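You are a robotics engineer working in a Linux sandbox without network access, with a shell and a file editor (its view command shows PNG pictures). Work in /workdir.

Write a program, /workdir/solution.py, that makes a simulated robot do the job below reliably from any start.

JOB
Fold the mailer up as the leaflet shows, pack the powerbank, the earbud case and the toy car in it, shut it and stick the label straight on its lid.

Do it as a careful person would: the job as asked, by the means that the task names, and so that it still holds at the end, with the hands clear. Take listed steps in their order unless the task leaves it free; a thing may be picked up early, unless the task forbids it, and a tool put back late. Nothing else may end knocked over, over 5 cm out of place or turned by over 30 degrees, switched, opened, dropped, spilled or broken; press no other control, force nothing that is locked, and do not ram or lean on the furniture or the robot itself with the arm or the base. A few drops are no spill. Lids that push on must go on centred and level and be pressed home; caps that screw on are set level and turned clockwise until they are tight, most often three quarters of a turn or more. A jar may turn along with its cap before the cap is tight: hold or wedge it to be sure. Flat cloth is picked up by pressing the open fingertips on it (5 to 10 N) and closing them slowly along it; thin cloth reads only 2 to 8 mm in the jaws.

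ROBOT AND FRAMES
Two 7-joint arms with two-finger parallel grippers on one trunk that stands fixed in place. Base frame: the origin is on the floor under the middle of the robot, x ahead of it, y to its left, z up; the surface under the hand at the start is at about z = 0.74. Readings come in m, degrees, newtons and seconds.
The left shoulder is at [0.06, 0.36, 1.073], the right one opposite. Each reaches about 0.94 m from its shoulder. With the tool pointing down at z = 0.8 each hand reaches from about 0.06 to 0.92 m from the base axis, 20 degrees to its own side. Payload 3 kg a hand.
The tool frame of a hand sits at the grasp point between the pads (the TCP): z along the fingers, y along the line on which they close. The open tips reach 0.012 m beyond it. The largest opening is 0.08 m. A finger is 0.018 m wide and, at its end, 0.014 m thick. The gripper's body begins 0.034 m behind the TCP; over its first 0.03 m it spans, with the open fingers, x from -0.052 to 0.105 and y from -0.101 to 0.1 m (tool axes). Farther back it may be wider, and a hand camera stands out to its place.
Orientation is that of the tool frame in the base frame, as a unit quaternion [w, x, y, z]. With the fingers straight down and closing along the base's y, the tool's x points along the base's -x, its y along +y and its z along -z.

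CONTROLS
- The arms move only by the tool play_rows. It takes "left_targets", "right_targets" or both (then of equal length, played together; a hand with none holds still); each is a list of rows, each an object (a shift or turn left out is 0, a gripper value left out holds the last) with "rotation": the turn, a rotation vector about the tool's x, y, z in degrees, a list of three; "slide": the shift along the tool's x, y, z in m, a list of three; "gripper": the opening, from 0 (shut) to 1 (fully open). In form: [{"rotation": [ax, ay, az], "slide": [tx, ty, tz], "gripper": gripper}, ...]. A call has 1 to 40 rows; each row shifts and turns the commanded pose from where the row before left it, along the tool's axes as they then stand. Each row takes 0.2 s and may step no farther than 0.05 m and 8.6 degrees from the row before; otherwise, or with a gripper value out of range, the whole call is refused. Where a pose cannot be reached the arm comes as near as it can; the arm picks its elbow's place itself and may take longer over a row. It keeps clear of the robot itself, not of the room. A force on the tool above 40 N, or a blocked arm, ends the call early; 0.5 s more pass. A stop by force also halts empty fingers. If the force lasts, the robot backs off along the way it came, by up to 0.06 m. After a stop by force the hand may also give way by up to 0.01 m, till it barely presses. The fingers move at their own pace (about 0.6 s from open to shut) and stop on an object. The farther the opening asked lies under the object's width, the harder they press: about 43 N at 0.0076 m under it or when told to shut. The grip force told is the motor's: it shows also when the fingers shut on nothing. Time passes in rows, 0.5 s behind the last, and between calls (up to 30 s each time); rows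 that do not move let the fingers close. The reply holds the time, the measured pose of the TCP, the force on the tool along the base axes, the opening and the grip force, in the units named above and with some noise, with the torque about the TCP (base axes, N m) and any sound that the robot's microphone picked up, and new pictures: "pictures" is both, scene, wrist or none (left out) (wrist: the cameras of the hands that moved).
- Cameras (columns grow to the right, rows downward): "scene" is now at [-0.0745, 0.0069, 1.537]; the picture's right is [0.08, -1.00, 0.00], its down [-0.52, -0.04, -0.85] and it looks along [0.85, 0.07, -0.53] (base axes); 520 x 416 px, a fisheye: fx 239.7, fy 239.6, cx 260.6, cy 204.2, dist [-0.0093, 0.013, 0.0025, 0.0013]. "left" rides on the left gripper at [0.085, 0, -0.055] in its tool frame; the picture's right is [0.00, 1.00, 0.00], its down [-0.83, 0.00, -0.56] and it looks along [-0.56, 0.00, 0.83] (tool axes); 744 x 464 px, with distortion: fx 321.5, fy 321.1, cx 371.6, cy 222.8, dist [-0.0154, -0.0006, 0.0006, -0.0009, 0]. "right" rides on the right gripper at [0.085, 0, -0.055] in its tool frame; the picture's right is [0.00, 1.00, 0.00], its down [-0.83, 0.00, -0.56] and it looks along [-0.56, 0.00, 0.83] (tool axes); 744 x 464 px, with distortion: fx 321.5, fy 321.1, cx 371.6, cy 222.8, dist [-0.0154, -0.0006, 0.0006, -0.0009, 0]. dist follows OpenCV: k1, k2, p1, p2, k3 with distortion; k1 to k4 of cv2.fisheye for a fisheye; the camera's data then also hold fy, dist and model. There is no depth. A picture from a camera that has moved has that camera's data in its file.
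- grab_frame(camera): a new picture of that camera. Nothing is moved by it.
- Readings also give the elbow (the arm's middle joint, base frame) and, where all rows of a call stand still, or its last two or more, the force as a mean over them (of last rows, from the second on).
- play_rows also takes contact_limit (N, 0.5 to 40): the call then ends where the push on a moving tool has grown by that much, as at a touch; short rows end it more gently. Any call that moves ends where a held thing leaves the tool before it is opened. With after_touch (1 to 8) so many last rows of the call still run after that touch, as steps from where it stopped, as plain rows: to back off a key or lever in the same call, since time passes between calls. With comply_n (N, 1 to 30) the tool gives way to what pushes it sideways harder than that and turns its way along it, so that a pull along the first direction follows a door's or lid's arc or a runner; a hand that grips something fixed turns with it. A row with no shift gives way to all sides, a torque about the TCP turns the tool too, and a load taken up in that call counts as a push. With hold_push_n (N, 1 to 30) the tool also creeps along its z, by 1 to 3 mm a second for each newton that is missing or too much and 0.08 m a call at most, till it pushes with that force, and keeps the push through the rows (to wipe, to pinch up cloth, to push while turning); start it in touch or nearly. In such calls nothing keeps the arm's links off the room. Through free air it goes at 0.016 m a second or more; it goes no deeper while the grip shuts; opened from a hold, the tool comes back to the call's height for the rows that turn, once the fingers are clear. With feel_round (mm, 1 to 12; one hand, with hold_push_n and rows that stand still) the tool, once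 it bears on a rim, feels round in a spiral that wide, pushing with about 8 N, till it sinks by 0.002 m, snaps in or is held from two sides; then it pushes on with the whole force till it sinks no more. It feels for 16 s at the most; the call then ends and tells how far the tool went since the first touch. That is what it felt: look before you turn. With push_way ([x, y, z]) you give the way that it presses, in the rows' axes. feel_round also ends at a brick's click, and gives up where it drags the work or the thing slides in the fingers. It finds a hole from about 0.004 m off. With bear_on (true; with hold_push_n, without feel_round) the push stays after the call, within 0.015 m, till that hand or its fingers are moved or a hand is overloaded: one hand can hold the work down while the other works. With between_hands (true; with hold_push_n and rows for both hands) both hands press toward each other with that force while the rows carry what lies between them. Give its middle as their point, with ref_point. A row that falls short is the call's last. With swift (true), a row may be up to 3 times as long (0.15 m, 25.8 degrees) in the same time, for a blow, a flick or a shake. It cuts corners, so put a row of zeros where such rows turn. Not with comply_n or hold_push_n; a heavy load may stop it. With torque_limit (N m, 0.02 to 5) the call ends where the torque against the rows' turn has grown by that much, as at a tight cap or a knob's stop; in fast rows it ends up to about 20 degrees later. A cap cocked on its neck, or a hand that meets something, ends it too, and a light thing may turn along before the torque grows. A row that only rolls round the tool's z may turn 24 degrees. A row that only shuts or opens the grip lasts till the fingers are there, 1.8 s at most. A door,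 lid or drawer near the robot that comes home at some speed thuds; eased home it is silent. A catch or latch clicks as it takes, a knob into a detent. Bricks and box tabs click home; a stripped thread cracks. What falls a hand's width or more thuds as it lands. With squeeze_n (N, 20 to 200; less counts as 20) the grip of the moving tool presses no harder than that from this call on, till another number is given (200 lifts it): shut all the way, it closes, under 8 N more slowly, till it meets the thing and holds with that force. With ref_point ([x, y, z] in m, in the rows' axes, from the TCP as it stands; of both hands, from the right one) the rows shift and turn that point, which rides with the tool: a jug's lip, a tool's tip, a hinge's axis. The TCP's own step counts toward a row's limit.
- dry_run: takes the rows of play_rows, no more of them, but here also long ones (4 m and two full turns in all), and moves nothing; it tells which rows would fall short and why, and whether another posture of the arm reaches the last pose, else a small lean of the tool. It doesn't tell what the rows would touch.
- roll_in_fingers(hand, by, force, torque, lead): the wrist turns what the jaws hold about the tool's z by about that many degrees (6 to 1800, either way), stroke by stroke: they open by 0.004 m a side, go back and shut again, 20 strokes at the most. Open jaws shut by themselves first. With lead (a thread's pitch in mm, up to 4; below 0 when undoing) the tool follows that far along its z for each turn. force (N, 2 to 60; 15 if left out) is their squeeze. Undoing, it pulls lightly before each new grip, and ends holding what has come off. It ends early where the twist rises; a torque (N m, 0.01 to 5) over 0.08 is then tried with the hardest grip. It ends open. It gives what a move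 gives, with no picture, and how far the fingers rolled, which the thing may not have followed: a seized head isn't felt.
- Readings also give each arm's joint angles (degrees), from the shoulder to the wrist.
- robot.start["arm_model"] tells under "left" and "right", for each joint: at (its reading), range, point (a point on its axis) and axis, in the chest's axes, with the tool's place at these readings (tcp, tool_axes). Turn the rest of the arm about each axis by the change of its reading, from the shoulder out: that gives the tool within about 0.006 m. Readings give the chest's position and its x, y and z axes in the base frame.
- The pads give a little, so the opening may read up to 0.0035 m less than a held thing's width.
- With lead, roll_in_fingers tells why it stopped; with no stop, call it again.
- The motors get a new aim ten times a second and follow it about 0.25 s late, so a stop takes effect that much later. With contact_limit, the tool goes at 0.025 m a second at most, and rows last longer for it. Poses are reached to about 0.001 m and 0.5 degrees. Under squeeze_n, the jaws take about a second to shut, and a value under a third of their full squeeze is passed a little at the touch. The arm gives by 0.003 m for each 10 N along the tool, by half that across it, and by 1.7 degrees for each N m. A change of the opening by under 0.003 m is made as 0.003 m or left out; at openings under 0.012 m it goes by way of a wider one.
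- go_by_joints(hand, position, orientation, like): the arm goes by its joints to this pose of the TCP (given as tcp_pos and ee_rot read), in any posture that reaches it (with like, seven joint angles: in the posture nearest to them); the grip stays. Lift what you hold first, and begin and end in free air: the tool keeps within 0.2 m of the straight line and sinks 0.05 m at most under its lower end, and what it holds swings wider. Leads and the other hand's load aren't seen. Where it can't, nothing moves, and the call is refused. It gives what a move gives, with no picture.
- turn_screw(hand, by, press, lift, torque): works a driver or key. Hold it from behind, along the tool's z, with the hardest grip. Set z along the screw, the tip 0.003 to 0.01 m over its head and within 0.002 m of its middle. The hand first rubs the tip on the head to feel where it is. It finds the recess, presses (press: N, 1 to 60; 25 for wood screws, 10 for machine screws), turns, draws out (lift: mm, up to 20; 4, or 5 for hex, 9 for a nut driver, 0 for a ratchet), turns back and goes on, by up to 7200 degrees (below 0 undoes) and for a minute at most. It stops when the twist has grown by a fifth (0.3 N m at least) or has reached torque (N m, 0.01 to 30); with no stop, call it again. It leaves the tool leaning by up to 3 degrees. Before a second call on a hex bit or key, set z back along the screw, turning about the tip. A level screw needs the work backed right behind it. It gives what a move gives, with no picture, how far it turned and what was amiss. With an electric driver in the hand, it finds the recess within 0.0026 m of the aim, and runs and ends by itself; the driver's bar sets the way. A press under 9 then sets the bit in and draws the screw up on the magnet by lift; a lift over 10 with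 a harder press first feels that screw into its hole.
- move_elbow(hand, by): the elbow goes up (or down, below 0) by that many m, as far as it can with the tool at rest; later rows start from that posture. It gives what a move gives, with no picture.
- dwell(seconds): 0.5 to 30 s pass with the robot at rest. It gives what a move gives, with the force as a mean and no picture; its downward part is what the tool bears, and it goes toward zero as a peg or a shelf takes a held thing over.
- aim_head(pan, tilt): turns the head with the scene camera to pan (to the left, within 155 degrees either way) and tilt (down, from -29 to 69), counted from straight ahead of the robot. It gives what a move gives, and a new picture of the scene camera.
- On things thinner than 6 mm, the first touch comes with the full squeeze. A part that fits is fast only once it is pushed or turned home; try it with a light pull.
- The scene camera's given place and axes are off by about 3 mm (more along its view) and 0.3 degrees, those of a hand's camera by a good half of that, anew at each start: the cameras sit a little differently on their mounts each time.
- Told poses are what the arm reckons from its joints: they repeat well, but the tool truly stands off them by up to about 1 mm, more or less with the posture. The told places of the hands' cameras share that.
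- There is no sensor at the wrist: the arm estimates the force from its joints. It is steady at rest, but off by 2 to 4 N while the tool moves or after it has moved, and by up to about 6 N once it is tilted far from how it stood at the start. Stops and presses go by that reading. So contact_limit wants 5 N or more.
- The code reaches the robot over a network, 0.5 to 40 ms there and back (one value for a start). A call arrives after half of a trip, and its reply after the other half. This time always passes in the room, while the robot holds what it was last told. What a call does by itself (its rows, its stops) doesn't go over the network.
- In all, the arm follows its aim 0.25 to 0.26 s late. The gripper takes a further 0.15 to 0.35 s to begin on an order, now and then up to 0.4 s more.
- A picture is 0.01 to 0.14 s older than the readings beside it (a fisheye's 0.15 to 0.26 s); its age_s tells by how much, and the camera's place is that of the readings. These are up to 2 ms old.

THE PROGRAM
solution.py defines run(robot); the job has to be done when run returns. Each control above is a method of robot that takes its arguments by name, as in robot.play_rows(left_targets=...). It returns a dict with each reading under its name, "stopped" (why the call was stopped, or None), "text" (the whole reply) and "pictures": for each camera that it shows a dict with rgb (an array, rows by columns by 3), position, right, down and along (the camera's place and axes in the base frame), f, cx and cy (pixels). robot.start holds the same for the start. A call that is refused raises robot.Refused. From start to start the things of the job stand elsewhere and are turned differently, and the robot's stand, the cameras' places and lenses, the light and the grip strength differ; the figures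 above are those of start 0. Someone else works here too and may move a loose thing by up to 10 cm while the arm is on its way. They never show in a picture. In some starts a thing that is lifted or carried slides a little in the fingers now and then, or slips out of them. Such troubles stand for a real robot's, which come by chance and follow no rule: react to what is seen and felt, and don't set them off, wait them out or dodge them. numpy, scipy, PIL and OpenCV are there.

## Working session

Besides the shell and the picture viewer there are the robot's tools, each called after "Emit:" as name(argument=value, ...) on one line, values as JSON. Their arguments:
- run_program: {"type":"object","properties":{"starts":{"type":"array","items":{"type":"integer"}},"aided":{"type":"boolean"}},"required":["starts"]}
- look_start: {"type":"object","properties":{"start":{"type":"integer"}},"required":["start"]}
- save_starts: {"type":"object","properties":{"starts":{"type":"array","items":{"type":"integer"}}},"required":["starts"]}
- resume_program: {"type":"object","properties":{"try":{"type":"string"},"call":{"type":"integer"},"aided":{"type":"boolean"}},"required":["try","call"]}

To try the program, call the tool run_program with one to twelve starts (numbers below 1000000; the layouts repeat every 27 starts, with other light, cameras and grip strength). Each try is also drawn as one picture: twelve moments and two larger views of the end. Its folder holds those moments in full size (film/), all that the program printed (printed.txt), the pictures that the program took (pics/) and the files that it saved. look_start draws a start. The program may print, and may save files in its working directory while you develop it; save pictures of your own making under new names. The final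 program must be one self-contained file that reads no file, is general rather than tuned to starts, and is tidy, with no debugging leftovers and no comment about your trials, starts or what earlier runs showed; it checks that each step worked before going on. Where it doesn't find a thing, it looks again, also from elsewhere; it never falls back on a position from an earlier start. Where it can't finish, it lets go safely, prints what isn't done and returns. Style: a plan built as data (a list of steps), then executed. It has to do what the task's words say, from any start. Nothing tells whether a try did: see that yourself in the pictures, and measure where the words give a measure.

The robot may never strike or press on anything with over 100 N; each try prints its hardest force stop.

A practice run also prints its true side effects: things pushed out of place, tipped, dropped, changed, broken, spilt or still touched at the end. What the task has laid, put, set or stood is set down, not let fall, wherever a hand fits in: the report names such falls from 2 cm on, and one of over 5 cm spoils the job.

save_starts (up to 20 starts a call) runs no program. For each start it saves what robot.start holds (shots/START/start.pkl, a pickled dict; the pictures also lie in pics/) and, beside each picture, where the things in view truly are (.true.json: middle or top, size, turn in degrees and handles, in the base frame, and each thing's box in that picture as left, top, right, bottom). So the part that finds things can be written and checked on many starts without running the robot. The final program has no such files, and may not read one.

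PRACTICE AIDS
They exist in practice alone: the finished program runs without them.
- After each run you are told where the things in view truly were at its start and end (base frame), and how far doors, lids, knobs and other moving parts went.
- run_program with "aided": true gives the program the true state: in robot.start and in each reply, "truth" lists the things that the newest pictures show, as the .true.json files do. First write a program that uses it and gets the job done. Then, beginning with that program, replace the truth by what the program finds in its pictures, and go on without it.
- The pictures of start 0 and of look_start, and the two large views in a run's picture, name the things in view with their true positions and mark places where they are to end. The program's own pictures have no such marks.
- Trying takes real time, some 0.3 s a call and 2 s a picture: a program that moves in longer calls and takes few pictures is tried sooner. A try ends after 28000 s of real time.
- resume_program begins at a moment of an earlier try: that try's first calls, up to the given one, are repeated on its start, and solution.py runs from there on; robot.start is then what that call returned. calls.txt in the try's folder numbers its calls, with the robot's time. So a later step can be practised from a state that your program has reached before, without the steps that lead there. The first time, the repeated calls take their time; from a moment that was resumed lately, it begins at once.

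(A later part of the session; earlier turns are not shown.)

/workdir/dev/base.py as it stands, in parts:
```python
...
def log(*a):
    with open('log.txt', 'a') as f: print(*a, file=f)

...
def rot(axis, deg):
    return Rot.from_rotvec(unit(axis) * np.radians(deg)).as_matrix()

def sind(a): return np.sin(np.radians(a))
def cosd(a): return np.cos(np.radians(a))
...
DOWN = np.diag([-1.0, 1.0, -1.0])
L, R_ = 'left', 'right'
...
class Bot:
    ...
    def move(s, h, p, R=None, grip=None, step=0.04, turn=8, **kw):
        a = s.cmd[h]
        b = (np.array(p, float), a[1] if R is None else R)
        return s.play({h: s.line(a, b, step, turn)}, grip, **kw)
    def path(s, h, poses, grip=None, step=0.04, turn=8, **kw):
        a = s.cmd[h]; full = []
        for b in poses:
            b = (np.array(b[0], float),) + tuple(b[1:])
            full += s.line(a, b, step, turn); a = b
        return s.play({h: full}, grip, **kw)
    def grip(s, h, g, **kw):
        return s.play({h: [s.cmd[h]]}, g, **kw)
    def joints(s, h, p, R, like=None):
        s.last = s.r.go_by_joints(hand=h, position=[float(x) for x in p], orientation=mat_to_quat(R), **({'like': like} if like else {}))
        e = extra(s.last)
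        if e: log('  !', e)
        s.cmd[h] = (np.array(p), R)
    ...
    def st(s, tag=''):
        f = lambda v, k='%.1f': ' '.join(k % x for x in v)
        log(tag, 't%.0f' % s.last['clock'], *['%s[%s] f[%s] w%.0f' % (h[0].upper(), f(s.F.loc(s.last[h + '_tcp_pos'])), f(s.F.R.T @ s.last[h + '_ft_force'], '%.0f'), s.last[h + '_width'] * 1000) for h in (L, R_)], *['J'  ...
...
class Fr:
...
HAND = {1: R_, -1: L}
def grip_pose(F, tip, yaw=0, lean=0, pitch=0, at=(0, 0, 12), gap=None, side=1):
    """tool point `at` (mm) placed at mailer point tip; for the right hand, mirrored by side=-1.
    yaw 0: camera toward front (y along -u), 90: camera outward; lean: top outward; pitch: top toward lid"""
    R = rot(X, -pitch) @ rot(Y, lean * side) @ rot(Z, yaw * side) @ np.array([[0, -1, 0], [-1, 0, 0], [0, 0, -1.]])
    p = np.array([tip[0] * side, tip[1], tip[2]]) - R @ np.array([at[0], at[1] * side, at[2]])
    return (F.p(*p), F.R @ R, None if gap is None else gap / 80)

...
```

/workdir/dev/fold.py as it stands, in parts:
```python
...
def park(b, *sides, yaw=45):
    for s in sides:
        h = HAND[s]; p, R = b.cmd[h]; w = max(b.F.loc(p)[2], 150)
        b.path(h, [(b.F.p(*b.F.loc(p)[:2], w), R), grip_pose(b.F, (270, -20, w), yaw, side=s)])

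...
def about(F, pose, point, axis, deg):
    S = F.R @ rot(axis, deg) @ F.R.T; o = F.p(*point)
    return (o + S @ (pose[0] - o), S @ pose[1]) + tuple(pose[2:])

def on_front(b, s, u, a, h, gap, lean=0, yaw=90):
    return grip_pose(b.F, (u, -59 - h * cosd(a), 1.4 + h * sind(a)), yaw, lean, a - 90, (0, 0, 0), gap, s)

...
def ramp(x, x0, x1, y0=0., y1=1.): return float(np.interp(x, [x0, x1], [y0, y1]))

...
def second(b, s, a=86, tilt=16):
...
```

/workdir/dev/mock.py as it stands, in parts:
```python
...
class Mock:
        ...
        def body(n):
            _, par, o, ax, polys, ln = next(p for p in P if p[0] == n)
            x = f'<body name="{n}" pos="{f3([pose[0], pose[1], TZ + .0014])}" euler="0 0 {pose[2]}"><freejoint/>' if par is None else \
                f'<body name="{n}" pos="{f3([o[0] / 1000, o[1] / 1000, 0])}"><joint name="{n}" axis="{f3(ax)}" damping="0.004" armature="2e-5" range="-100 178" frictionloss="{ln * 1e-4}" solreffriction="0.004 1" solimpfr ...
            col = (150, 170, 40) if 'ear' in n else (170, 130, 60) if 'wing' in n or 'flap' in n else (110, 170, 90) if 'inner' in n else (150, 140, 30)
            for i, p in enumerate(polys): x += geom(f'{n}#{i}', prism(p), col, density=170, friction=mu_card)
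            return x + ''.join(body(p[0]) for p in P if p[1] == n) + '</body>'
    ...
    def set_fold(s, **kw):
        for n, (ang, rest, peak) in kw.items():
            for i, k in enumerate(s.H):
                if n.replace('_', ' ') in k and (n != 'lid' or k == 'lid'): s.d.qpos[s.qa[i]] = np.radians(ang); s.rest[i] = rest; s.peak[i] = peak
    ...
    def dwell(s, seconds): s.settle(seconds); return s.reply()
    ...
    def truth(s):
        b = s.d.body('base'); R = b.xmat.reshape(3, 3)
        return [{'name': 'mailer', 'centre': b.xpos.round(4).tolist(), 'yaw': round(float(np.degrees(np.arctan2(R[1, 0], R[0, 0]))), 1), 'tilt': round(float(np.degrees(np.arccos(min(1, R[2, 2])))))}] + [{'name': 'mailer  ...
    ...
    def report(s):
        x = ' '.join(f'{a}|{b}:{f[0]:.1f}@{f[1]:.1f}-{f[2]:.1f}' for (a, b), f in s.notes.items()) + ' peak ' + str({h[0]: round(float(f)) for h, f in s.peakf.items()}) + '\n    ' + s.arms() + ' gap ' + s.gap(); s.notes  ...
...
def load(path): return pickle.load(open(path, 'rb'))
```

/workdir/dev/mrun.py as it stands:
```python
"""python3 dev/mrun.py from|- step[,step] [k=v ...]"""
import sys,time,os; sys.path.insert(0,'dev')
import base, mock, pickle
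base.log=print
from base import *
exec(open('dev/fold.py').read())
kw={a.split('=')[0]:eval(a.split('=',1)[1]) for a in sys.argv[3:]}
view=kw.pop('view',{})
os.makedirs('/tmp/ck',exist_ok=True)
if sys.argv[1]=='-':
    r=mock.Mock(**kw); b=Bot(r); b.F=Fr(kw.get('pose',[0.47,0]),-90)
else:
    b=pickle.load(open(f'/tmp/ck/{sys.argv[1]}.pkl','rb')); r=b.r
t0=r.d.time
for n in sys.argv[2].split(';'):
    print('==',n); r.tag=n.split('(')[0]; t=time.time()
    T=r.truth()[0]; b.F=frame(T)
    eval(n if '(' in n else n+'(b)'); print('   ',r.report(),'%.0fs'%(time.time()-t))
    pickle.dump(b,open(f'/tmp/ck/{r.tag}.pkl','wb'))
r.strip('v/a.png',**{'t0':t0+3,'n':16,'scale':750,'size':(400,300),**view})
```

```bash
cd /workdir; ls runs/00[3-9]*/pics | head -60; cat runs/036_start25/pics/*.true.json 2>/dev/null | head -5; python3 -c "
import json
d=json.load(open('shots/25/pics/000_scene.true.json'))
for t in d['things']: print(t)
print({k:v for k,v in d.items() if k!='things'})"
```

```text
runs/003_start0/pics:
000_left.json
000_left.png
000_right.json
000_right.png
000_scene.json
000_scene.png
003_left.json
003_left.png
006_left.json
006_left.png
008_left.json
008_left.png
010_left.json
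010_left.png
013_right.json
013_right.png

runs/004_start2/pics:
000_left.json
000_left.png
000_right.json
000_right.png
000_scene.json
000_scene.png
005_left.json
005_left.png
007_left.json
007_left.png
010_left.json
010_left.png
030_right.json
030_right.png
033_right.json
033_right.png
035_right.json
035_right.png
037_right.json
037_right.png
039_right.json
039_right.png
041_right.json
041_right.png
044_right.json
044_right.png
047_right.json
047_right.png

runs/005_start2/pics:
000_left.json
000_left.png
000_right.json
000_right.png
000_scene.json
000_scene.png
024_right.json
024_right.png
026_right.json
026_right.png
028_right.json
{'name': 'mailer', 'centre': [0.426, 0.036, 0.741], 'size': [0.206, 0.118, 0.003], 'yaw': -91.0, 'tilt': 0, 'foot_top_z': [0.74, 0.743], 'box': [233, 237, 289, 265]}
{'name': 'powerbank', 'centre': [0.518, 0.45, 0.75], 'size': [0.078, 0.036, 0.021], 'yaw': 143.0, 'tilt': 0, 'foot_top_z': [0.74, 0.761], 'box': [159, 216, 178, 232]}
{'name': 'mailer inside', 'top': [0.43, 0.036, 0.743], 'size': [0.162, 0.091], 'yaw': -91.0}
{'name': 'earbud case', 'centre': [0.543, 0.284, 0.751], 'size': [0.058, 0.044, 0.023], 'yaw': 46.0, 'tilt': 0, 'foot_top_z': [0.74, 0.763], 'box': [199, 215, 213, 229]}
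{'name': 'toy car', 'centre': [0.377, 0.463, 0.752], 'size': [0.07, 0.03, 0.024], 'yaw': 3.0, 'tilt': 0, 'foot_top_z': [0.74, 0.763], 'box': [150, 243, 162, 259]}
{'name': 'label', 'centre': [0.57, -0.261, 0.815], 'size': [0.062, 0.086, 0.0], 'yaw': -58.0, 'tilt': 0, 'foot_top_z': [0.814, 0.816], 'box': [324, 205, 349, 224]}
{'name': 'mailer lid', 'centre': [0.605, 0.033, 0.741], 'moves': 'turns', 'axis': [-0.02, -1.0, 0.0], 'pivot': [0.548, 0.034, 0.741], 'now': -0.0, 'shut_open': [90.0, 0.0], 'box': [243, 205, 287, 227]}
{'name': 'mailer back wall', 'centre': [0.516, 0.035, 0.741], 'moves': 'turns', 'axis': [-0.02, -1.0, 0.0], 'pivot': [0.485, 0.035, 0.741], 'now': -0.0, 'shut_open': [90.0, 0.0], 'box': [239, 225, 289, 240]}
{'name': 'mailer right lid wing', 'centre': [0.604, -0.082, 0.741], 'handles': [[0.616, -0.105, 0.741]], 'moves': 'turns', 'axis': [-1.0, 0.02, 0.0], 'pivot': [0.602, -0.059, 0.741], 'now': 0.0, 'shut_open': [90.0, 0.0], 'box': [286, 209, 299, 227]}
{'name': 'mailer right back ear', 'centre': [0.513, -0.092, 0.741], 'handles': [[0.509, -0.112, 0.741]], 'moves': 'turns', 'axis': [-1.0, 0.02, 0.0], 'pivot': [0.515, -0.065, 0.741], 'now': 0.0, 'shut_open': [90.0, 0.0], 'box': [289, 228, 302, 241]}
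{'name': 'mailer tuck flap', 'centre': [0.691, 0.032, 0.741], 'handles': [[0.711, 0.031, 0.741]], 'moves': 'turns', 'axis': [-0.02, -1.0, 0.0], 'pivot': [0.662, 0.032, 0.741], 'now': -0.0, 'shut_open': [90.0, 0.0], 'box': [248, 197, 286, 208]}
{'name': 'mailer left lid wing', 'centre': [0.608, 0.148, 0.741], 'handles': [[0.62, 0.171, 0.741]], 'moves': 'turns', 'axis': [1.0, -0.02, 0.0], 'pivot': [0.605, 0.125, 0.741], 'now': 0.0, 'shut_open': [90.0, 0.0], 'box': [232, 207, 245, 225]}
{'name': 'mailer left back ear', 'centre': [0.517, 0.161, 0.741], 'handles': [[0.513, 0.181, 0.741]], 'moves': 'turns', 'axis': [1.0, -0.02, 0.0], 'pivot': [0.519, 0.134, 0.741], 'now': 0.0, 'shut_open': [90.0, 0.0], 'box': [225, 225, 240, 236]}
{'name': 'mailer right outer wall', 'centre': [0.424, -0.099, 0.741], 'moves': 'turns', 'axis': [-1.0, 0.02, 0.0], 'pivot': [0.424, -0.067, 0.741], 'now': -0.0, 'shut_open': [90.0, 0.0], 'box': [288, 239, 306, 268]}
{'name': 'mailer right wall top', 'centre': [0.423, -0.134, 0.741], 'moves': 'turns', 'axis': [-1.0, 0.02, 0.0], 'pivot': [0.423, -0.13, 0.741], 'now': 0.0, 'shut_open': [90.0, 0.0]}
{'name': 'label feeder', 'centre': [0.604, -0.24, 0.777], 'size': [0.12, 0.118, 0.075], 'yaw': -58.0, 'tilt': 0, 'foot_top_z': [0.74, 0.815], 'box': [310, 195, 349, 232]}
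{'time_s': 0.0}
```

View /workdir/runs/003_start0/pics/010_left.png

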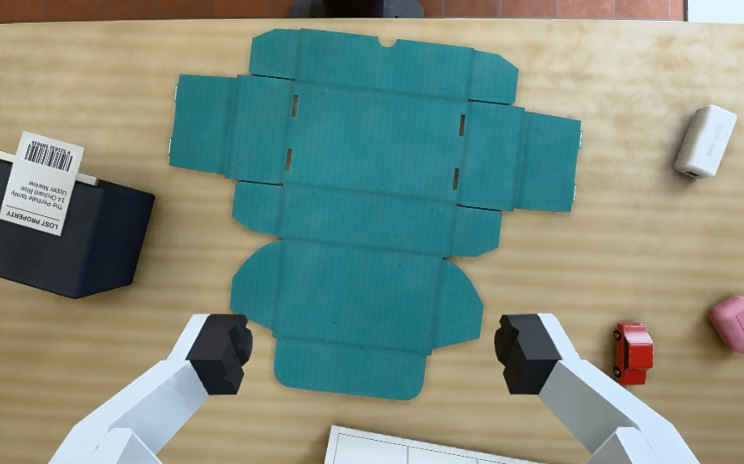

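View /workdir/runs/003_start0/pics/008_left.png

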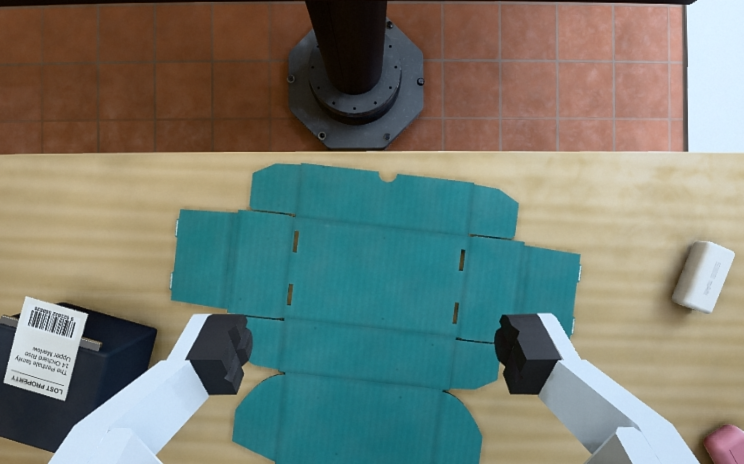

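```bash
cd /workdir && python3 -c "
import cv2,numpy as np
a=[cv2.imread('runs/003_start0/pics/'+n)[::-1,::-1] for n in ('003_left.png','006_left.png','013_right.png')]
cv2.imwrite('v/b.png',np.vstack(a))"
```

```text
(no output)
```

View /workdir/v/b.png

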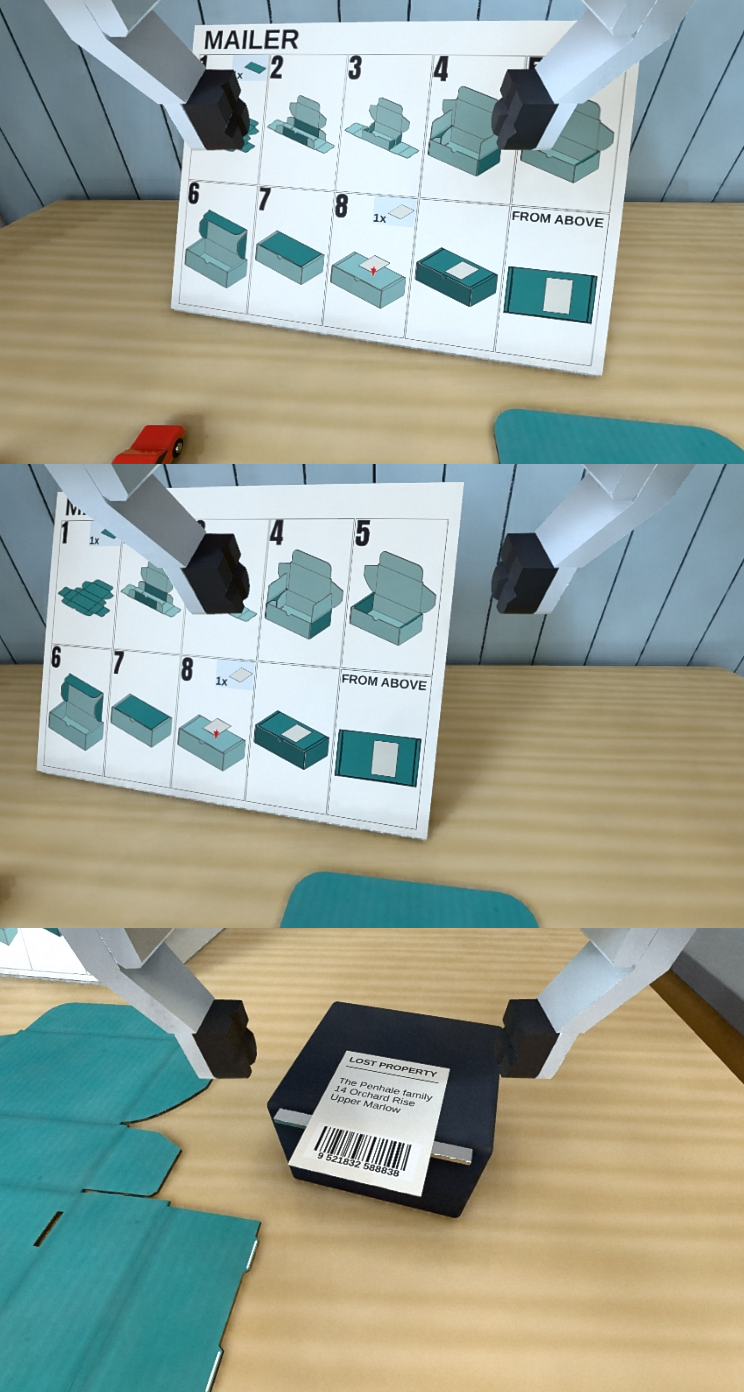

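```bash
cd /workdir && cat >> dev/fold.py <<'E'

def pack(b):
    b.joints(L, [.5, .35, 1.0], DOWN, [0, -15, 0, 130, 0, 65, 0]); b.st()
    T = b.truth('scene left')
    for n, u, depth in (('powerbank', 4, 12), ('earbud case', -42, 14), ('toy car', 46, 15)):
        t = T[n]; c = np.array(t['centre']); top = t['foot_top_z'][1]; wd = t['size'][1] * 1000
        R = rot(Z, (t['yaw'] + 90) % 180 - 90) @ DOWN; z = top - depth / 1000 + .012
        b.path(L, [([c[0], c[1], .9], R), ([c[0], c[1], z + .05], R)], (wd + 24) / 80); b.truth('left')
        b.move(L, [c[0], c[1], z], step=.01); b.grip(L, 0); b.st(n); b.move(L, [c[0], c[1], .87], step=.02); b.st(); b.truth('left')
        G = lambda w: grip_pose(b.F, (u, 0, w))
        b.path(L, [G(115)]); b.path(L, [G(40)], step=.02); b.path(L, [G(25.5 if depth > 12 else 23.5)], step=.004); b.st(); b.grip(L, (wd + 5) / 80); b.st(); b.path(L, [G(140)], step=.02)
        log(b.truth('left').get(n))
    park(b, -1)
E
dev/mk "pack"
```

```text
(no output)
```

Emit:
resume_program(try="036_start25", call=289, aided=true)

```text
start 25: the program ran to its end; ended at 483 s after 41 calls; force stops 2, the hardest at 56 N; side effects: none; picture: runs/037_start25/film.png
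truly, at the start (base frame, m): mailer middle [0.426, 0.036, 0.741], turned -91.0 degrees; powerbank middle [0.518, 0.45, 0.75], turned 143.0 degrees; mailer inside top [0.43, 0.036, 0.743], turned -91.0 degrees; earbud case middle [0.543, 0.284, 0.751], turned 46.0 degrees; toy car middle [0.377, 0.463, 0.752], turned 3.0 degrees; label middle [0.57, -0.261, 0.815], turned -58.0 degrees; mailer lid middle [0.605, 0.033, 0.741], turned to -0.0 degrees (shut 90.0, open 0.0); mailer back wall middle [0.516, 0.035, 0.741], turned to -0.0 degrees (shut 90.0, open 0.0); mailer right lid wing middle [0.604, -0.082, 0.741], turned to 0.0 degrees (shut 90.0, open 0.0); mailer right back ear middle [0.513, -0.092, 0.741], turned to 0.0 degrees (shut 90.0, open 0.0); mailer tuck flap middle [0.691, 0.032, 0.741], turned to -0.0 degrees (shut 90.0, open 0.0); mailer left lid wing middle [0.608, 0.148, 0.741], turned to 0.0 degrees (shut 90.0, open 0.0); mailer left back ear middle [0.517, 0.161, 0.741], turned to 0.0 degrees (shut 90.0, open 0.0); mailer right outer wall middle [0.424, -0.099, 0.741], turned to -0.0 degrees (shut 90.0, open 0.0); mailer right wall top middle [0.423, -0.134, 0.741], turned to 0.0 degrees (shut 90.0, open 0.0); label feeder middle [0.604, -0.24, 0.777], turned -58.0 degrees
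truly, at the end (base frame, m): mailer middle [0.504, -0.181, 0.742], turned -124.0 degrees; powerbank middle [0.546, -0.145, 0.754], turned 162.0 degrees; mailer inside top [0.508, -0.183, 0.743], turned -124.0 degrees; earbud case middle [0.459, 0.066, 0.751], turned 0.0 degrees; toy car middle [0.458, -0.024, 0.752], turned 5.0 degrees; label middle [0.579, -0.287, 0.815], turned -46.0 degrees; mailer right lid wing middle [0.459, -0.289, 0.85], turned to -10.5 degrees (shut 90.0, open 0.0); mailer right wall top middle [0.449, -0.264, 0.804], turned to 90.7 degrees (shut 90.0, open 0.0); mailer tuck flap middle [0.474, -0.16, 0.91], turned to -0.6 degrees (shut 90.0, open 0.0); mailer lid middle [0.521, -0.192, 0.847], turned to 42.2 degrees (shut 90.0, open 0.0); mailer right outer wall middle [0.447, -0.267, 0.773], turned to 89.6 degrees (shut 90.0, open 0.0); mailer right inner wall middle [0.451, -0.261, 0.773], turned to 88.6 degrees (shut 90.0, open 0.0); mailer front wall middle [0.455, -0.148, 0.773], turned to 89.4 degrees (shut 90.0, open 0.0); mailer back wall middle [0.553, -0.214, 0.773], turned to 90.1 degrees (shut 90.0, open 0.0); label feeder middle [0.608, -0.259, 0.777], turned -46.0 degrees; mailer left wall top middle [0.56, -0.098, 0.804], turned to 94.9 degrees (shut 90.0, open 0.0)
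truly, parts that move: mailer lid turns from 90 (shut) to 0 (open) degrees: -0 at the start, -0.9 to 81.1 on the way, 42.2 at the end; mailer back wall turns from 90 (shut) to 0 (open) degrees: -0 at the start, -0 to 90.1 on the way, 90.1 at the end; mailer right lid wing turns from 90 (shut) to 0 (open) degrees: 0 at the start, -29.2 to 0 on the way, -10.5 at the end; mailer right back ear turns from 90 (shut) to 0 (open) degrees: 0 at the start, 0 to 89.5 on the way, 89.5 at the end; mailer tuck flap turns from 90 (shut) to 0 (open) degrees: -0 at the start, -0.6 to 0.7 on the way, -0.6 at the end; mailer left lid wing turns from 90 (shut) to 0 (open) degrees: 0 at the start, -24.4 to 0.5 on the way, -7.8 at the end; mailer left back ear turns from 90 (shut) to 0 (open) degrees: 0 at the start, 0 to 90 on the way, 89.5 at the end; mailer right outer wall turns from 90 (shut) to 0 (open) degrees: -0 at the start, -0 to 89.6 on the way, 89.6 at the end
```

```bash
cd /workdir && ./last 200; tail -2 runs/037*/calls.txt
```

```text
/workdir/runs/037_start25
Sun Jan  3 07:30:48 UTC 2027
== pack 427.4
     >  LFE=90 LIW=99 LOW=90 LWT=80 RFE=90 ROW=90 RWT=80 [[0.458, 0.019, 0.741], -90.0, 0]
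 t431 L[-331.4 42.0 260.1] f[1 -0 1] w40 R[270.5 -18.3 160.8] f[-0 -1 1] w30 Jl[-14 -14 15 144 5 48 -2] Jr[24 -8 -8 157 -2 30 -28]
     >  FW=89 RBE=90 RFE=90 RIW=99 ROW=90 RWT=80 [[0.458, 0.019, 0.741], -90.0, 0]
     >  BW=89 FW=89 RFE=90 RIW=99 ROW=90 RWT=80 [[0.458, 0.019, 0.741], -90.0, 0]
powerbank t436 L[-431.0 60.5 21.0] f[1 0 -1] w36 R[270.4 -18.3 160.8] f[1 -1 0] w30 Jl[-16 26 4 141 -6 14 -44] Jr[24 -8 -8 157 -2 30 -28]
 t438 L[-431.0 59.9 130.3] f[1 0 -1] w36 R[270.4 -18.3 160.8] f[-0 -1 0] w30 Jl[-18 8 7 144 -2 29 -47] Jr[24 -8 -8 157 -2 30 -28]
     >  FW=89 RBE=90 RFE=90 RIW=99 ROW=90 RWT=80 [[0.458, 0.019, 0.741], -90.0, 0]
 t444 L[3.4 -0.0 35.8] f[2 -1 -2] w36 R[270.3 -18.4 161.0] f[0 -1 0] w30 Jl[23 30 15 130 -20 23 55] Jr[24 -8 -8 157 -2 30 -28]
 t445 L[3.5 -0.0 35.8] f[2 -1 -1] w40 R[270.3 -18.4 160.9] f[0 -1 0] w30 Jl[23 30 15 130 -20 23 55] Jr[24 -8 -8 157 -2 30 -28]
     >  BW=89 LBE=90 LFE=90 LIW=98 LOW=90 LWT=81 [[0.447, -0.032, 0.741], -98.0, 0]
{'name': 'powerbank', 'centre': [0.458, 0.016, 0.753], 'size': [0.078, 0.036, 0.021], 'yaw': 180.0, 'tilt': 0, 'foot_top_z': [0.743, 0.764]}
     >  LBE=90 RFE=90 RIW=99 ROW=90 RWT=80 [[0.447, -0.032, 0.741], -98.0, 0]
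earbud case t453 L[-265.1 85.2 21.1] f[0 3 -1] w44 R[270.5 -18.2 160.9] f[1 -2 -1] w30 Jl[4 27 4 137 -6 16 59] Jr[24 -8 -8 157 -2 30 -28]
 t454 L[-265.6 85.5 130.1] f[-0 -1 -1] w44 R[270.4 -18.1 160.8] f[0 -1 -1] w30 Jl[3 10 6 140 -2 30 56] Jr[24 -8 -8 157 -2 30 -28]
     >  LBE=90 RFE=90 RIW=99 ROW=90 RWT=80 [[0.447, -0.032, 0.741], -98.0, 0]
  ! ['stopped in row 6 (left hand): the force on the tool passed its limit at 40 N (the readings are from after the stop); the commanded pose is now the measured one']
 t459 L[-41.5 0.2 39.9] f[-0 -0 6] w44 R[270.4 -18.3 161.0] f[0 -1 -1] w30 Jl[20 26 14 136 -17 19 49] Jr[24 -8 -8 157 -2 30 -28]
 t461 L[-41.2 0.0 40.0] f[1 1 1] w50 R[270.5 -18.2 160.9] f[0 -1 -1] w30 Jl[20 26 14 136 -17 18 49] Jr[24 -8 -8 157 -2 30 -28]
     >  LFE=90 LLW=-8 LWT=95 L=47 RFE=90 RIW=89 RLW=-10 ROW=90 RWT=91 [[0.486, -0.148, 0.742], -107.0, 0]
{'name': 'earbud case', 'centre': [0.459, 0.066, 0.751], 'size': [0.058, 0.044, 0.023], 'yaw': 0.0, 'tilt': 0, 'foot_top_z': [0.74, 0.763]}
     >  BW=90 FW=89 L=47 RFE=90 RIW=89 RLW=-10 ROW=90 RWT=91 [[0.486, -0.148, 0.742], -107.0, 0]
toy car t469 L[-444.1 -81.8 22.0] f[-0 1 0] w28 R[270.5 -18.2 160.9] f[1 -0 -1] w30 Jl[-15 16 -0 164 10 -0 -22] Jr[24 -8 -8 157 -2 30 -28]
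 t471 L[-443.5 -82.1 131.5] f[0 -0 -1] w28 R[270.4 -18.1 160.8] f[-1 -0 0] w30 Jl[-9 -12 -11 168 -6 23 -10] Jr[24 -8 -8 157 -2 30 -28]
     >  BW=90 FW=89 L=47 RFE=90 RIW=89 RLW=-10 ROW=90 RWT=91 [[0.486, -0.148, 0.742], -107.0, 0]
  ! ['stopped in row 13 (left hand): the force on the tool passed its limit at 56 N (the readings are from after the stop); the commanded pose is now the measured one']
 t477 L[44.5 -0.1 39.1] f[1 2 -1] w27 R[279.7 -22.6 158.7] f[-0 0 -1] w30 Jl[30 32 13 125 -15 24 55] Jr[23 -8 -9 158 -2 31 -29]
 t478 L[44.5 -0.1 39.1] f[1 2 -0] w36 R[279.7 -22.6 158.7] f[-0 0 -1] w30 Jl[30 32 13 125 -15 24 55] Jr[23 -8 -9 158 -2 31 -29]
     >  LFE=90 LLW=-8 LWT=95 L=42 RFE=90 RIW=89 RLW=-10 ROW=90 RWT=91 [[0.504, -0.181, 0.742], -124.0, 0]
{'name': 'toy car', 'centre': [0.458, -0.024, 0.752], 'size': [0.07, 0.03, 0.024], 'yaw': 5.0, 'tilt': 0, 'foot_top_z': [0.74, 0.763]}
329 480.1 s grab_frame
330 483.2 s play_rows
```

```bash
cd /workdir && python3 - <<'E'
s=open('dev/fold.py').read()
s=s.replace("([c[0], c[1], .9], R), ([c[0], c[1], z + .05], R)]","([c[0], c[1], 1.02], R), ([c[0], c[1], z + .05], R)]").replace("b.move(L, [c[0], c[1], .87], step=.02)","b.move(L, [c[0], c[1], 1.02], step=.04)").replace("b.path(L, [G(115)]); b.path(L, [G(40)], step=.02)","b.path(L, [G(270), G(100)]); b.path(L, [G(40)], step=.02)").replace("b.path(L, [G(140)], step=.02)\n        log","b.path(L, [G(270)], step=.03)\n        log").replace("G = lambda w: grip_pose(b.F, (u, 0, w))","G = lambda w: grip_pose(b.F, (u, 1, w))")
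open('dev/fold.py','w').write(s)
E
dev/mk "pack"
```

```text
(no output)
```

Emit:
resume_program(try="036_start25", call=289, aided=true)

```text
start 25: the program ran to its end; ended at 488 s after 41 calls; force stops 0; side effects: none; picture: runs/038_start25/film.png
truly, at the start (base frame, m): mailer middle [0.426, 0.036, 0.741], turned -91.0 degrees; powerbank middle [0.518, 0.45, 0.75], turned 143.0 degrees; mailer inside top [0.43, 0.036, 0.743], turned -91.0 degrees; earbud case middle [0.543, 0.284, 0.751], turned 46.0 degrees; toy car middle [0.377, 0.463, 0.752], turned 3.0 degrees; label middle [0.57, -0.261, 0.815], turned -58.0 degrees; mailer lid middle [0.605, 0.033, 0.741], turned to -0.0 degrees (shut 90.0, open 0.0); mailer back wall middle [0.516, 0.035, 0.741], turned to -0.0 degrees (shut 90.0, open 0.0); mailer right lid wing middle [0.604, -0.082, 0.741], turned to 0.0 degrees (shut 90.0, open 0.0); mailer right back ear middle [0.513, -0.092, 0.741], turned to 0.0 degrees (shut 90.0, open 0.0); mailer tuck flap middle [0.691, 0.032, 0.741], turned to -0.0 degrees (shut 90.0, open 0.0); mailer left lid wing middle [0.608, 0.148, 0.741], turned to 0.0 degrees (shut 90.0, open 0.0); mailer left back ear middle [0.517, 0.161, 0.741], turned to 0.0 degrees (shut 90.0, open 0.0); mailer right outer wall middle [0.424, -0.099, 0.741], turned to -0.0 degrees (shut 90.0, open 0.0); mailer right wall top middle [0.423, -0.134, 0.741], turned to 0.0 degrees (shut 90.0, open 0.0); label feeder middle [0.604, -0.24, 0.777], turned -58.0 degrees
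truly, at the end (base frame, m): mailer middle [0.458, 0.019, 0.741], turned -90.0 degrees; powerbank middle [0.46, 0.015, 0.753], turned 180.0 degrees; mailer inside top [0.462, 0.019, 0.743], turned -90.0 degrees; earbud case middle [0.458, 0.061, 0.754], turned 0.0 degrees; toy car middle [0.459, -0.027, 0.755], turned -1.0 degrees; label middle [0.57, -0.261, 0.815], turned -58.0 degrees; mailer right lid wing middle [0.519, -0.097, 0.863], turned to -0.2 degrees (shut 90.0, open 0.0); mailer right wall top middle [0.457, -0.082, 0.805], turned to 80.1 degrees (shut 90.0, open 0.0); label feeder middle [0.604, -0.24, 0.777], turned -58.0 degrees; mailer right outer wall middle [0.457, -0.085, 0.773], turned to 89.6 degrees (shut 90.0, open 0.0); mailer right front ear middle [0.424, -0.081, 0.772], turned to 89.5 degrees (shut 90.0, open 0.0); mailer right inner wall middle [0.457, -0.078, 0.775], turned to 99.1 degrees (shut 90.0, open 0.0); mailer left lid wing middle [0.52, 0.134, 0.863], turned to 0.3 degrees (shut 90.0, open 0.0); mailer lid middle [0.519, 0.018, 0.862], turned to -0.7 degrees (shut 90.0, open 0.0); mailer tuck flap middle [0.521, 0.018, 0.947], turned to 0.7 degrees (shut 90.0, open 0.0); mailer left wall top middle [0.458, 0.119, 0.805], turned to 80.3 degrees (shut 90.0, open 0.0)
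truly, parts that move: mailer lid turns from 90 (shut) to 0 (open) degrees: -0 at the start, -0.7 to -0 on the way, -0.7 at the end; mailer back wall turns from 90 (shut) to 0 (open) degrees: -0 at the start, -0 to 89.1 on the way, 89.1 at the end; mailer right lid wing turns from 90 (shut) to 0 (open) degrees: 0 at the start, -0.2 to 0 on the way, -0.2 at the end; mailer right back ear turns from 90 (shut) to 0 (open) degrees: 0 at the start, 0 to 89.5 on the way, 89.5 at the end; mailer tuck flap turns from 90 (shut) to 0 (open) degrees: -0 at the start, -0 to 0.7 on the way, 0.7 at the end; mailer left lid wing turns from 90 (shut) to 0 (open) degrees: 0 at the start, 0 to 0.3 on the way, 0.3 at the end; mailer left back ear turns from 90 (shut) to 0 (open) degrees: 0 at the start, 0 to 89.5 on the way, 89.5 at the end; mailer right outer wall turns from 90 (shut) to 0 (open) degrees: -0 at the start, -0 to 89.6 on the way, 89.6 at the end
```

```bash
cd /workdir && ./last 130 | grep -v ' > '; tail -2 runs/038*/calls.txt
```

```text
/workdir/runs/038_start25
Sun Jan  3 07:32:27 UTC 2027
== pack 427.4
 t431 L[-331.4 42.0 260.1] f[1 -0 1] w40 R[270.5 -18.3 160.8] f[-0 -1 1] w30 Jl[-14 -14 15 144 5 48 -2] Jr[24 -8 -8 157 -2 30 -28]
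powerbank t437 L[-431.1 60.0 21.1] f[2 1 -0] w36 R[270.4 -18.4 160.8] f[-0 -1 0] w30 Jl[-14 26 2 141 -4 13 -45] Jr[24 -8 -8 157 -2
 t439 L[-431.0 59.6 280.4] f[-1 -0 -3] w36 R[270.2 -18.1 160.7] f[-0 -0 -0] w30 Jl[-15 -10 4 138 1 52 -49] Jr[24 -8 -8 157 -2 30 -
 t445 L[3.9 1.0 36.1] f[0 -0 -1] w36 R[270.4 -18.3 160.8] f[-0 -1 -0] w30 Jl[13 32 25 128 -32 25 63] Jr[24 -8 -8 157 -2 30 -28]
 t446 L[3.9 1.0 36.2] f[0 -0 0] w41 R[270.4 -18.3 160.8] f[-0 -1 -0] w30 Jl[13 32 25 128 -32 25 63] Jr[24 -8 -8 157 -2 30 -28]
{'name': 'powerbank', 'centre': [0.46, 0.015, 0.753], 'size': [0.078, 0.036, 0.021], 'yaw': 180.0, 'tilt': 0, 'foot_top_z': [0.743
earbud case t456 L[-264.4 85.1 22.1] f[0 -1 -0] w44 R[270.4 -18.3 160.8] f[-0 -1 -0] w30 Jl[-9 28 14 136 -23 18 72] Jr[24 -8 -8 15
 t458 L[-265.0 84.8 280.5] f[1 1 -1] w44 R[270.4 -18.2 160.8] f[-0 -1 -0] w30 Jl[-16 -7 25 134 4 53 52] Jr[24 -8 -8 157 -2 30 -28]
 t463 L[-42.6 0.4 37.8] f[2 1 -0] w44 R[270.3 -18.3 160.9] f[-0 -1 -0] w30 Jl[8 29 25 134 -32 22 60] Jr[24 -8 -8 157 -2 30 -28]
 t464 L[-42.4 1.1 38.8] f[2 2 0] w50 R[270.5 -18.3 160.8] f[0 -1 0] w30 Jl[8 29 25 134 -32 22 60] Jr[24 -8 -8 157 -2 30 -28]
{'name': 'earbud case', 'centre': [0.458, 0.061, 0.754], 'size': [0.058, 0.044, 0.023], 'yaw': 0.0, 'tilt': 0, 'foot_top_z': [0.74
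toy car t474 L[-444.0 -80.6 21.2] f[2 1 -2] w27 R[270.4 -18.4 160.8] f[-0 -2 0] w30 Jl[-19 16 -0 164 -5 -1 -12] Jr[24 -8 -8 157 -2
 t476 L[-444.2 -80.9 280.5] f[-1 2 -2] w27 R[270.3 -18.1 160.8] f[-0 -1 -1] w30 Jl[-24 -36 6 160 4 56 -18] Jr[24 -8 -8 157 -2 30 -
 t482 L[46.3 0.5 38.9] f[1 1 -1] w27 R[270.5 -18.4 160.8] f[-0 -1 -1] w30 Jl[11 36 30 122 -36 30 69] Jr[24 -8 -8 157 -2 30 -28]
 t483 L[46.3 0.4 38.9] f[1 1 -0] w36 R[270.4 -18.3 160.8] f[-0 -1 -1] w30 Jl[11 36 30 122 -36 30 69] Jr[24 -8 -8 157 -2 30 -28]
{'name': 'toy car', 'centre': [0.459, -0.027, 0.755], 'size': [0.07, 0.03, 0.024], 'yaw': -1.0, 'tilt': 0, 'foot_top_z': [0.743, 0
329 485.8 s grab_frame
330 488.1 s play_rows
```

```bash
cd /workdir
cat > dev/boxed.py <<'E'
import sys,pickle; sys.path.insert(0,'dev')
import base, mock, mujoco
base.log=print
from base import *
old=pickle.load(open('/tmp/ck/second.pkl','rb')).r
F=Fr((.458,.019),-90)
r=mock.Mock(pose=(.458,.019,-90),edge=.137,feeder=(.604,-.24,-58),items=[(n,F.p(u,1,0),0,s) for n,u,s in (('bank',4,(78,36,21)),('case',-42,(58,44,23)),('car',46,(70,30,24)))])
r.d.qpos[r.qa]=old.d.qpos[old.qa]; r.rest=old.rest.copy(); r.peak=old.peak.copy()
for n in ('bank','case','car'): r.d.qpos[r.m.jnt_qposadr[r.m.body(n).jntadr[0]]+2]+=.003
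for m,sg in (('right',1),('left',-1)):
    e=r.m.equality(m+'latch').id; r.m.eq_data[e]=old.m.eq_data[old.m.equality(m+'latch').id]; r.d.eq_active[e]=1
r.set_fold(back_wall=(88,88,100),front_wall=(88,88,100))
b=Bot(r); b.F=F; r.dwell(2); b.truth()
b.joints(L,*grip_pose(F,(270,-20,150),45,side=-1)[:2]); b.joints(R_,*grip_pose(F,(270,-20,150),45)[:2]); b.truth(); r.report()
pickle.dump(b,open('/tmp/ck/boxed.pkl','wb'))
E
python3 dev/boxed.py
cat >> dev/fold.py <<'E'

def on_lid(b, pose, phi, psi=None):
    if psi is not None: pose = about(b.F, pose, (0, 60, 178.9), X, psi)
    return about(b.F, pose, (0, 60, 64.4), X, phi)

def grab_front(b, s, a=88):
    P = lambda h, gap: on_front(b, s, 72, a, h, gap, 30, 90); o = HAND[s]
    b.path(o, [P(130, 30), P(85, 30)]); b.path(o, [P(53, 30)], step=.01); b.grip(o, 0); b.path(o, [P(52, 0)])

def drop_front(b, s, a=88):
    P = lambda h, gap: on_front(b, s, 72, a, h, gap, 30, 90); o = HAND[s]
    b.grip(o, 30 / 80); b.path(o, [P(85, 30), P(130, 30)]); park(b, s)

def flap1(b, s=1, peak=96):
    h = HAND[s]; grab_front(b, -s)
    S = lambda psi, gap, out=0: on_lid(b, grip_pose(b.F, (75 + out, 60, 178.9 + 42 + out * .3), -90, 75, 0, (0, 0, 0), gap, s), ramp(psi, 0, 15, 0, 4), psi)
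    b.path(h, [grip_pose(b.F, (250, 0, 220), 0, 20, side=s), S(0, 50, 50)]); b.path(h, [S(0, 50)], step=.02); b.grip(h, 0); b.st()
    b.path(h, [S(x, 0) for x in range(4, peak + 1, 4)]); b.st(); b.truth()
    b.path(h, [S(x, 0) for x in range(peak, 44, -5)]); b.grip(h, .3); b.path(h, [S(45, 24, 50)]); b.truth()

def flap2(b, s=1):
    h = HAND[s]
    def Q(psi, up=0, phi=6):
        d = lambda a: np.array([0, -sind(a), cosd(a)])
        hinge = np.array([40, 60, 64.4]) + 114.5 * d(phi)
        p = hinge + ramp(psi, 90, 150, 48, 36) * d(phi + psi) + 1.4 * d(phi + psi - 90)
        gap = min(80, hinge[1] - p[1] + ramp(psi, 100, 140, 25, 5.5))
        return grip_pose(b.F, p + up * Z, 90, 10, 0, at=(9, -gap / 2 - ramp(psi + phi, 80, 95, 14, 0), 12), gap=gap, side=s)
    b.path(h, [grip_pose(b.F, (170, 50, 260), 0, 20, gap=80, side=s), Q(10, 25, 0), Q(20, 0, 0)])
    b.path(h, [Q(x, 0, ramp(x, 40, 80, 0, 6)) for x in range(25, 91, 5)]); b.st(); b.truth()
    b.path(h, [Q(x) for x in range(94, 151, 4)]); b.st(); b.truth()
    b.path(h, [Q(x) for x in range(155, 176, 5)]); b.st(); b.truth()
    b.grip(h, 0); b.st(); b.truth()
    b.path(h, [Q(x) for x in range(170, 80, -10)] + [Q(80, 40)]); b.truth()
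E
python3 dev/mrun.py boxed "flap1;flap2" "view=dict(el=15,az=60,scale=600,at=(0,0,170))" 2>&1 | cut -c1-600
```

```text
     >  BW=88 FW=88 LBE=90 LFE=90 LIW=88 LOW=89 LWT=91 RBE=90 RFE=90 RIW=86 ROW=89 RWT=93 [[0.458, 0.019, 0.7414], -90.0, 0]
     >  BW=88 FW=88 LBE=90 LFE=90 LIW=89 LOW=89 LWT=90 RBE=90 RFE=90 RIW=86 ROW=89 RWT=94 [[0.458, 0.019, 0.7414], -90.0, 0]
== flap1
 t19 L[-72.1 -60.9 53.9] f[10 -0 0] w2 R[74.9 60.0 220.7] f[-8 -6 -3] w-0
  ! ['stopped in row 3 (right hand): force over 40 N']
 t20 L[-71.7 -60.7 54.0] f[-8 1 -3] w2 R[75.0 46.6 221.6] f[7 5 5] w-0
     >  BW=89 FW=88 LBE=90 LFE=90 LIW=88 LOW=88 LWT=90 L=4 RBE=90 RFE=90 RIW=85 ROW=88 RWT=94 TF=8 [[0.4583, 0.0188, 0.7415], -89.9, 0]
  ! ['stopped in row 1 (right hand): force over 40 N']
  ! ['stopped in row 1 (right hand): force over 40 N']
     >  BW=89 FW=88 LBE=90 LFE=90 LIW=88 LOW=89 LWT=91 L=-1 RBE=90 RFE=90 RIW=85 ROW=89 RWT=94 [[0.4583, 0.0188, 0.7414], -90.0, 0]
    L.tip|front wall:16.7@10.9-22.1 R.tip|tuck flap:55.0@18.0-21.2 peak {'l': 23, 'r': 87}
    {'lim': (12, 'lJ4=162@7.6'), 'arm': (0.137, 'wrist-cam@20.0'), 'err': (0, 'r@9.6')} gap 1000  4s
== flap2
 t31 L[-72.2 -60.9 53.6] f[0 1 1] w2 R[33.2 -36.4 188.0] f[-0 -0 -0] w73
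     >  BW=88 FW=88 LBE=90 LFE=90 LIW=89 LOW=89 LWT=90 RBE=90 RFE=90 RIW=85 ROW=89 RWT=94 [[0.4582, 0.0188, 0.7414], -90.0, 0]
 t34 L[-72.1 -60.9 53.6] f[1 1 1] w2 R[33.2 21.1 159.3] f[0 -1 0] w21
     >  BW=81 FW=88 LBE=90 LFE=90 LIW=89 LOW=89 LWT=90 L=-13 RBE=90 RFE=90 RIW=85 ROW=89 RWT=94 TF=-2 [[0.4583, 0.0187, 0.7414], -89.9, 0]
 t36 L[-72.0 -60.9 53.8] f[1 1 1] w2 R[33.2 43.8 155.7] f[0 -1 0] w6
     >  BW=80 FW=88 LBE=90 LFE=90 LIW=89 LOW=89 LWT=90 L=-21 RBE=90 RFE=90 RIW=87 ROW=89 RWT=92 TF=-3 [[0.4585, 0.0187, 0.7416], -89.9, 0]
 t36 L[-72.1 -60.9 53.8] f[1 1 1] w2 R[33.2 43.8 155.8] f[0 -1 1] w-0
     >  BW=80 FW=88 LBE=90 LFE=90 LIW=89 LOW=89 LWT=90 L=-21 RBE=90 RFE=90 RIW=87 ROW=89 RWT=92 TF=-3 [[0.4585, 0.0187, 0.7416], -89.9, 0]
     >  BW=80 FW=88 LBE=90 LFE=90 LIW=89 LOW=89 LWT=90 L=-3 RBE=90 RFE=90 RIW=87 ROW=89 RWT=92 [[0.4584, 0.0187, 0.7414], -89.9, 0]
    L.tip|front wall:12.2@22.2-38.9 R.body|tuck flap:1.5@30.7-37.2 peak {'l': 2, 'r': 3}
    {'lim': (23, 'rJ4=151@22.2'), 'arm': (0.02, 'wrist-block@29.4'), 'err': (0, 'r@38.6')} gap 96 L.block-R.body@35.0 3s
```

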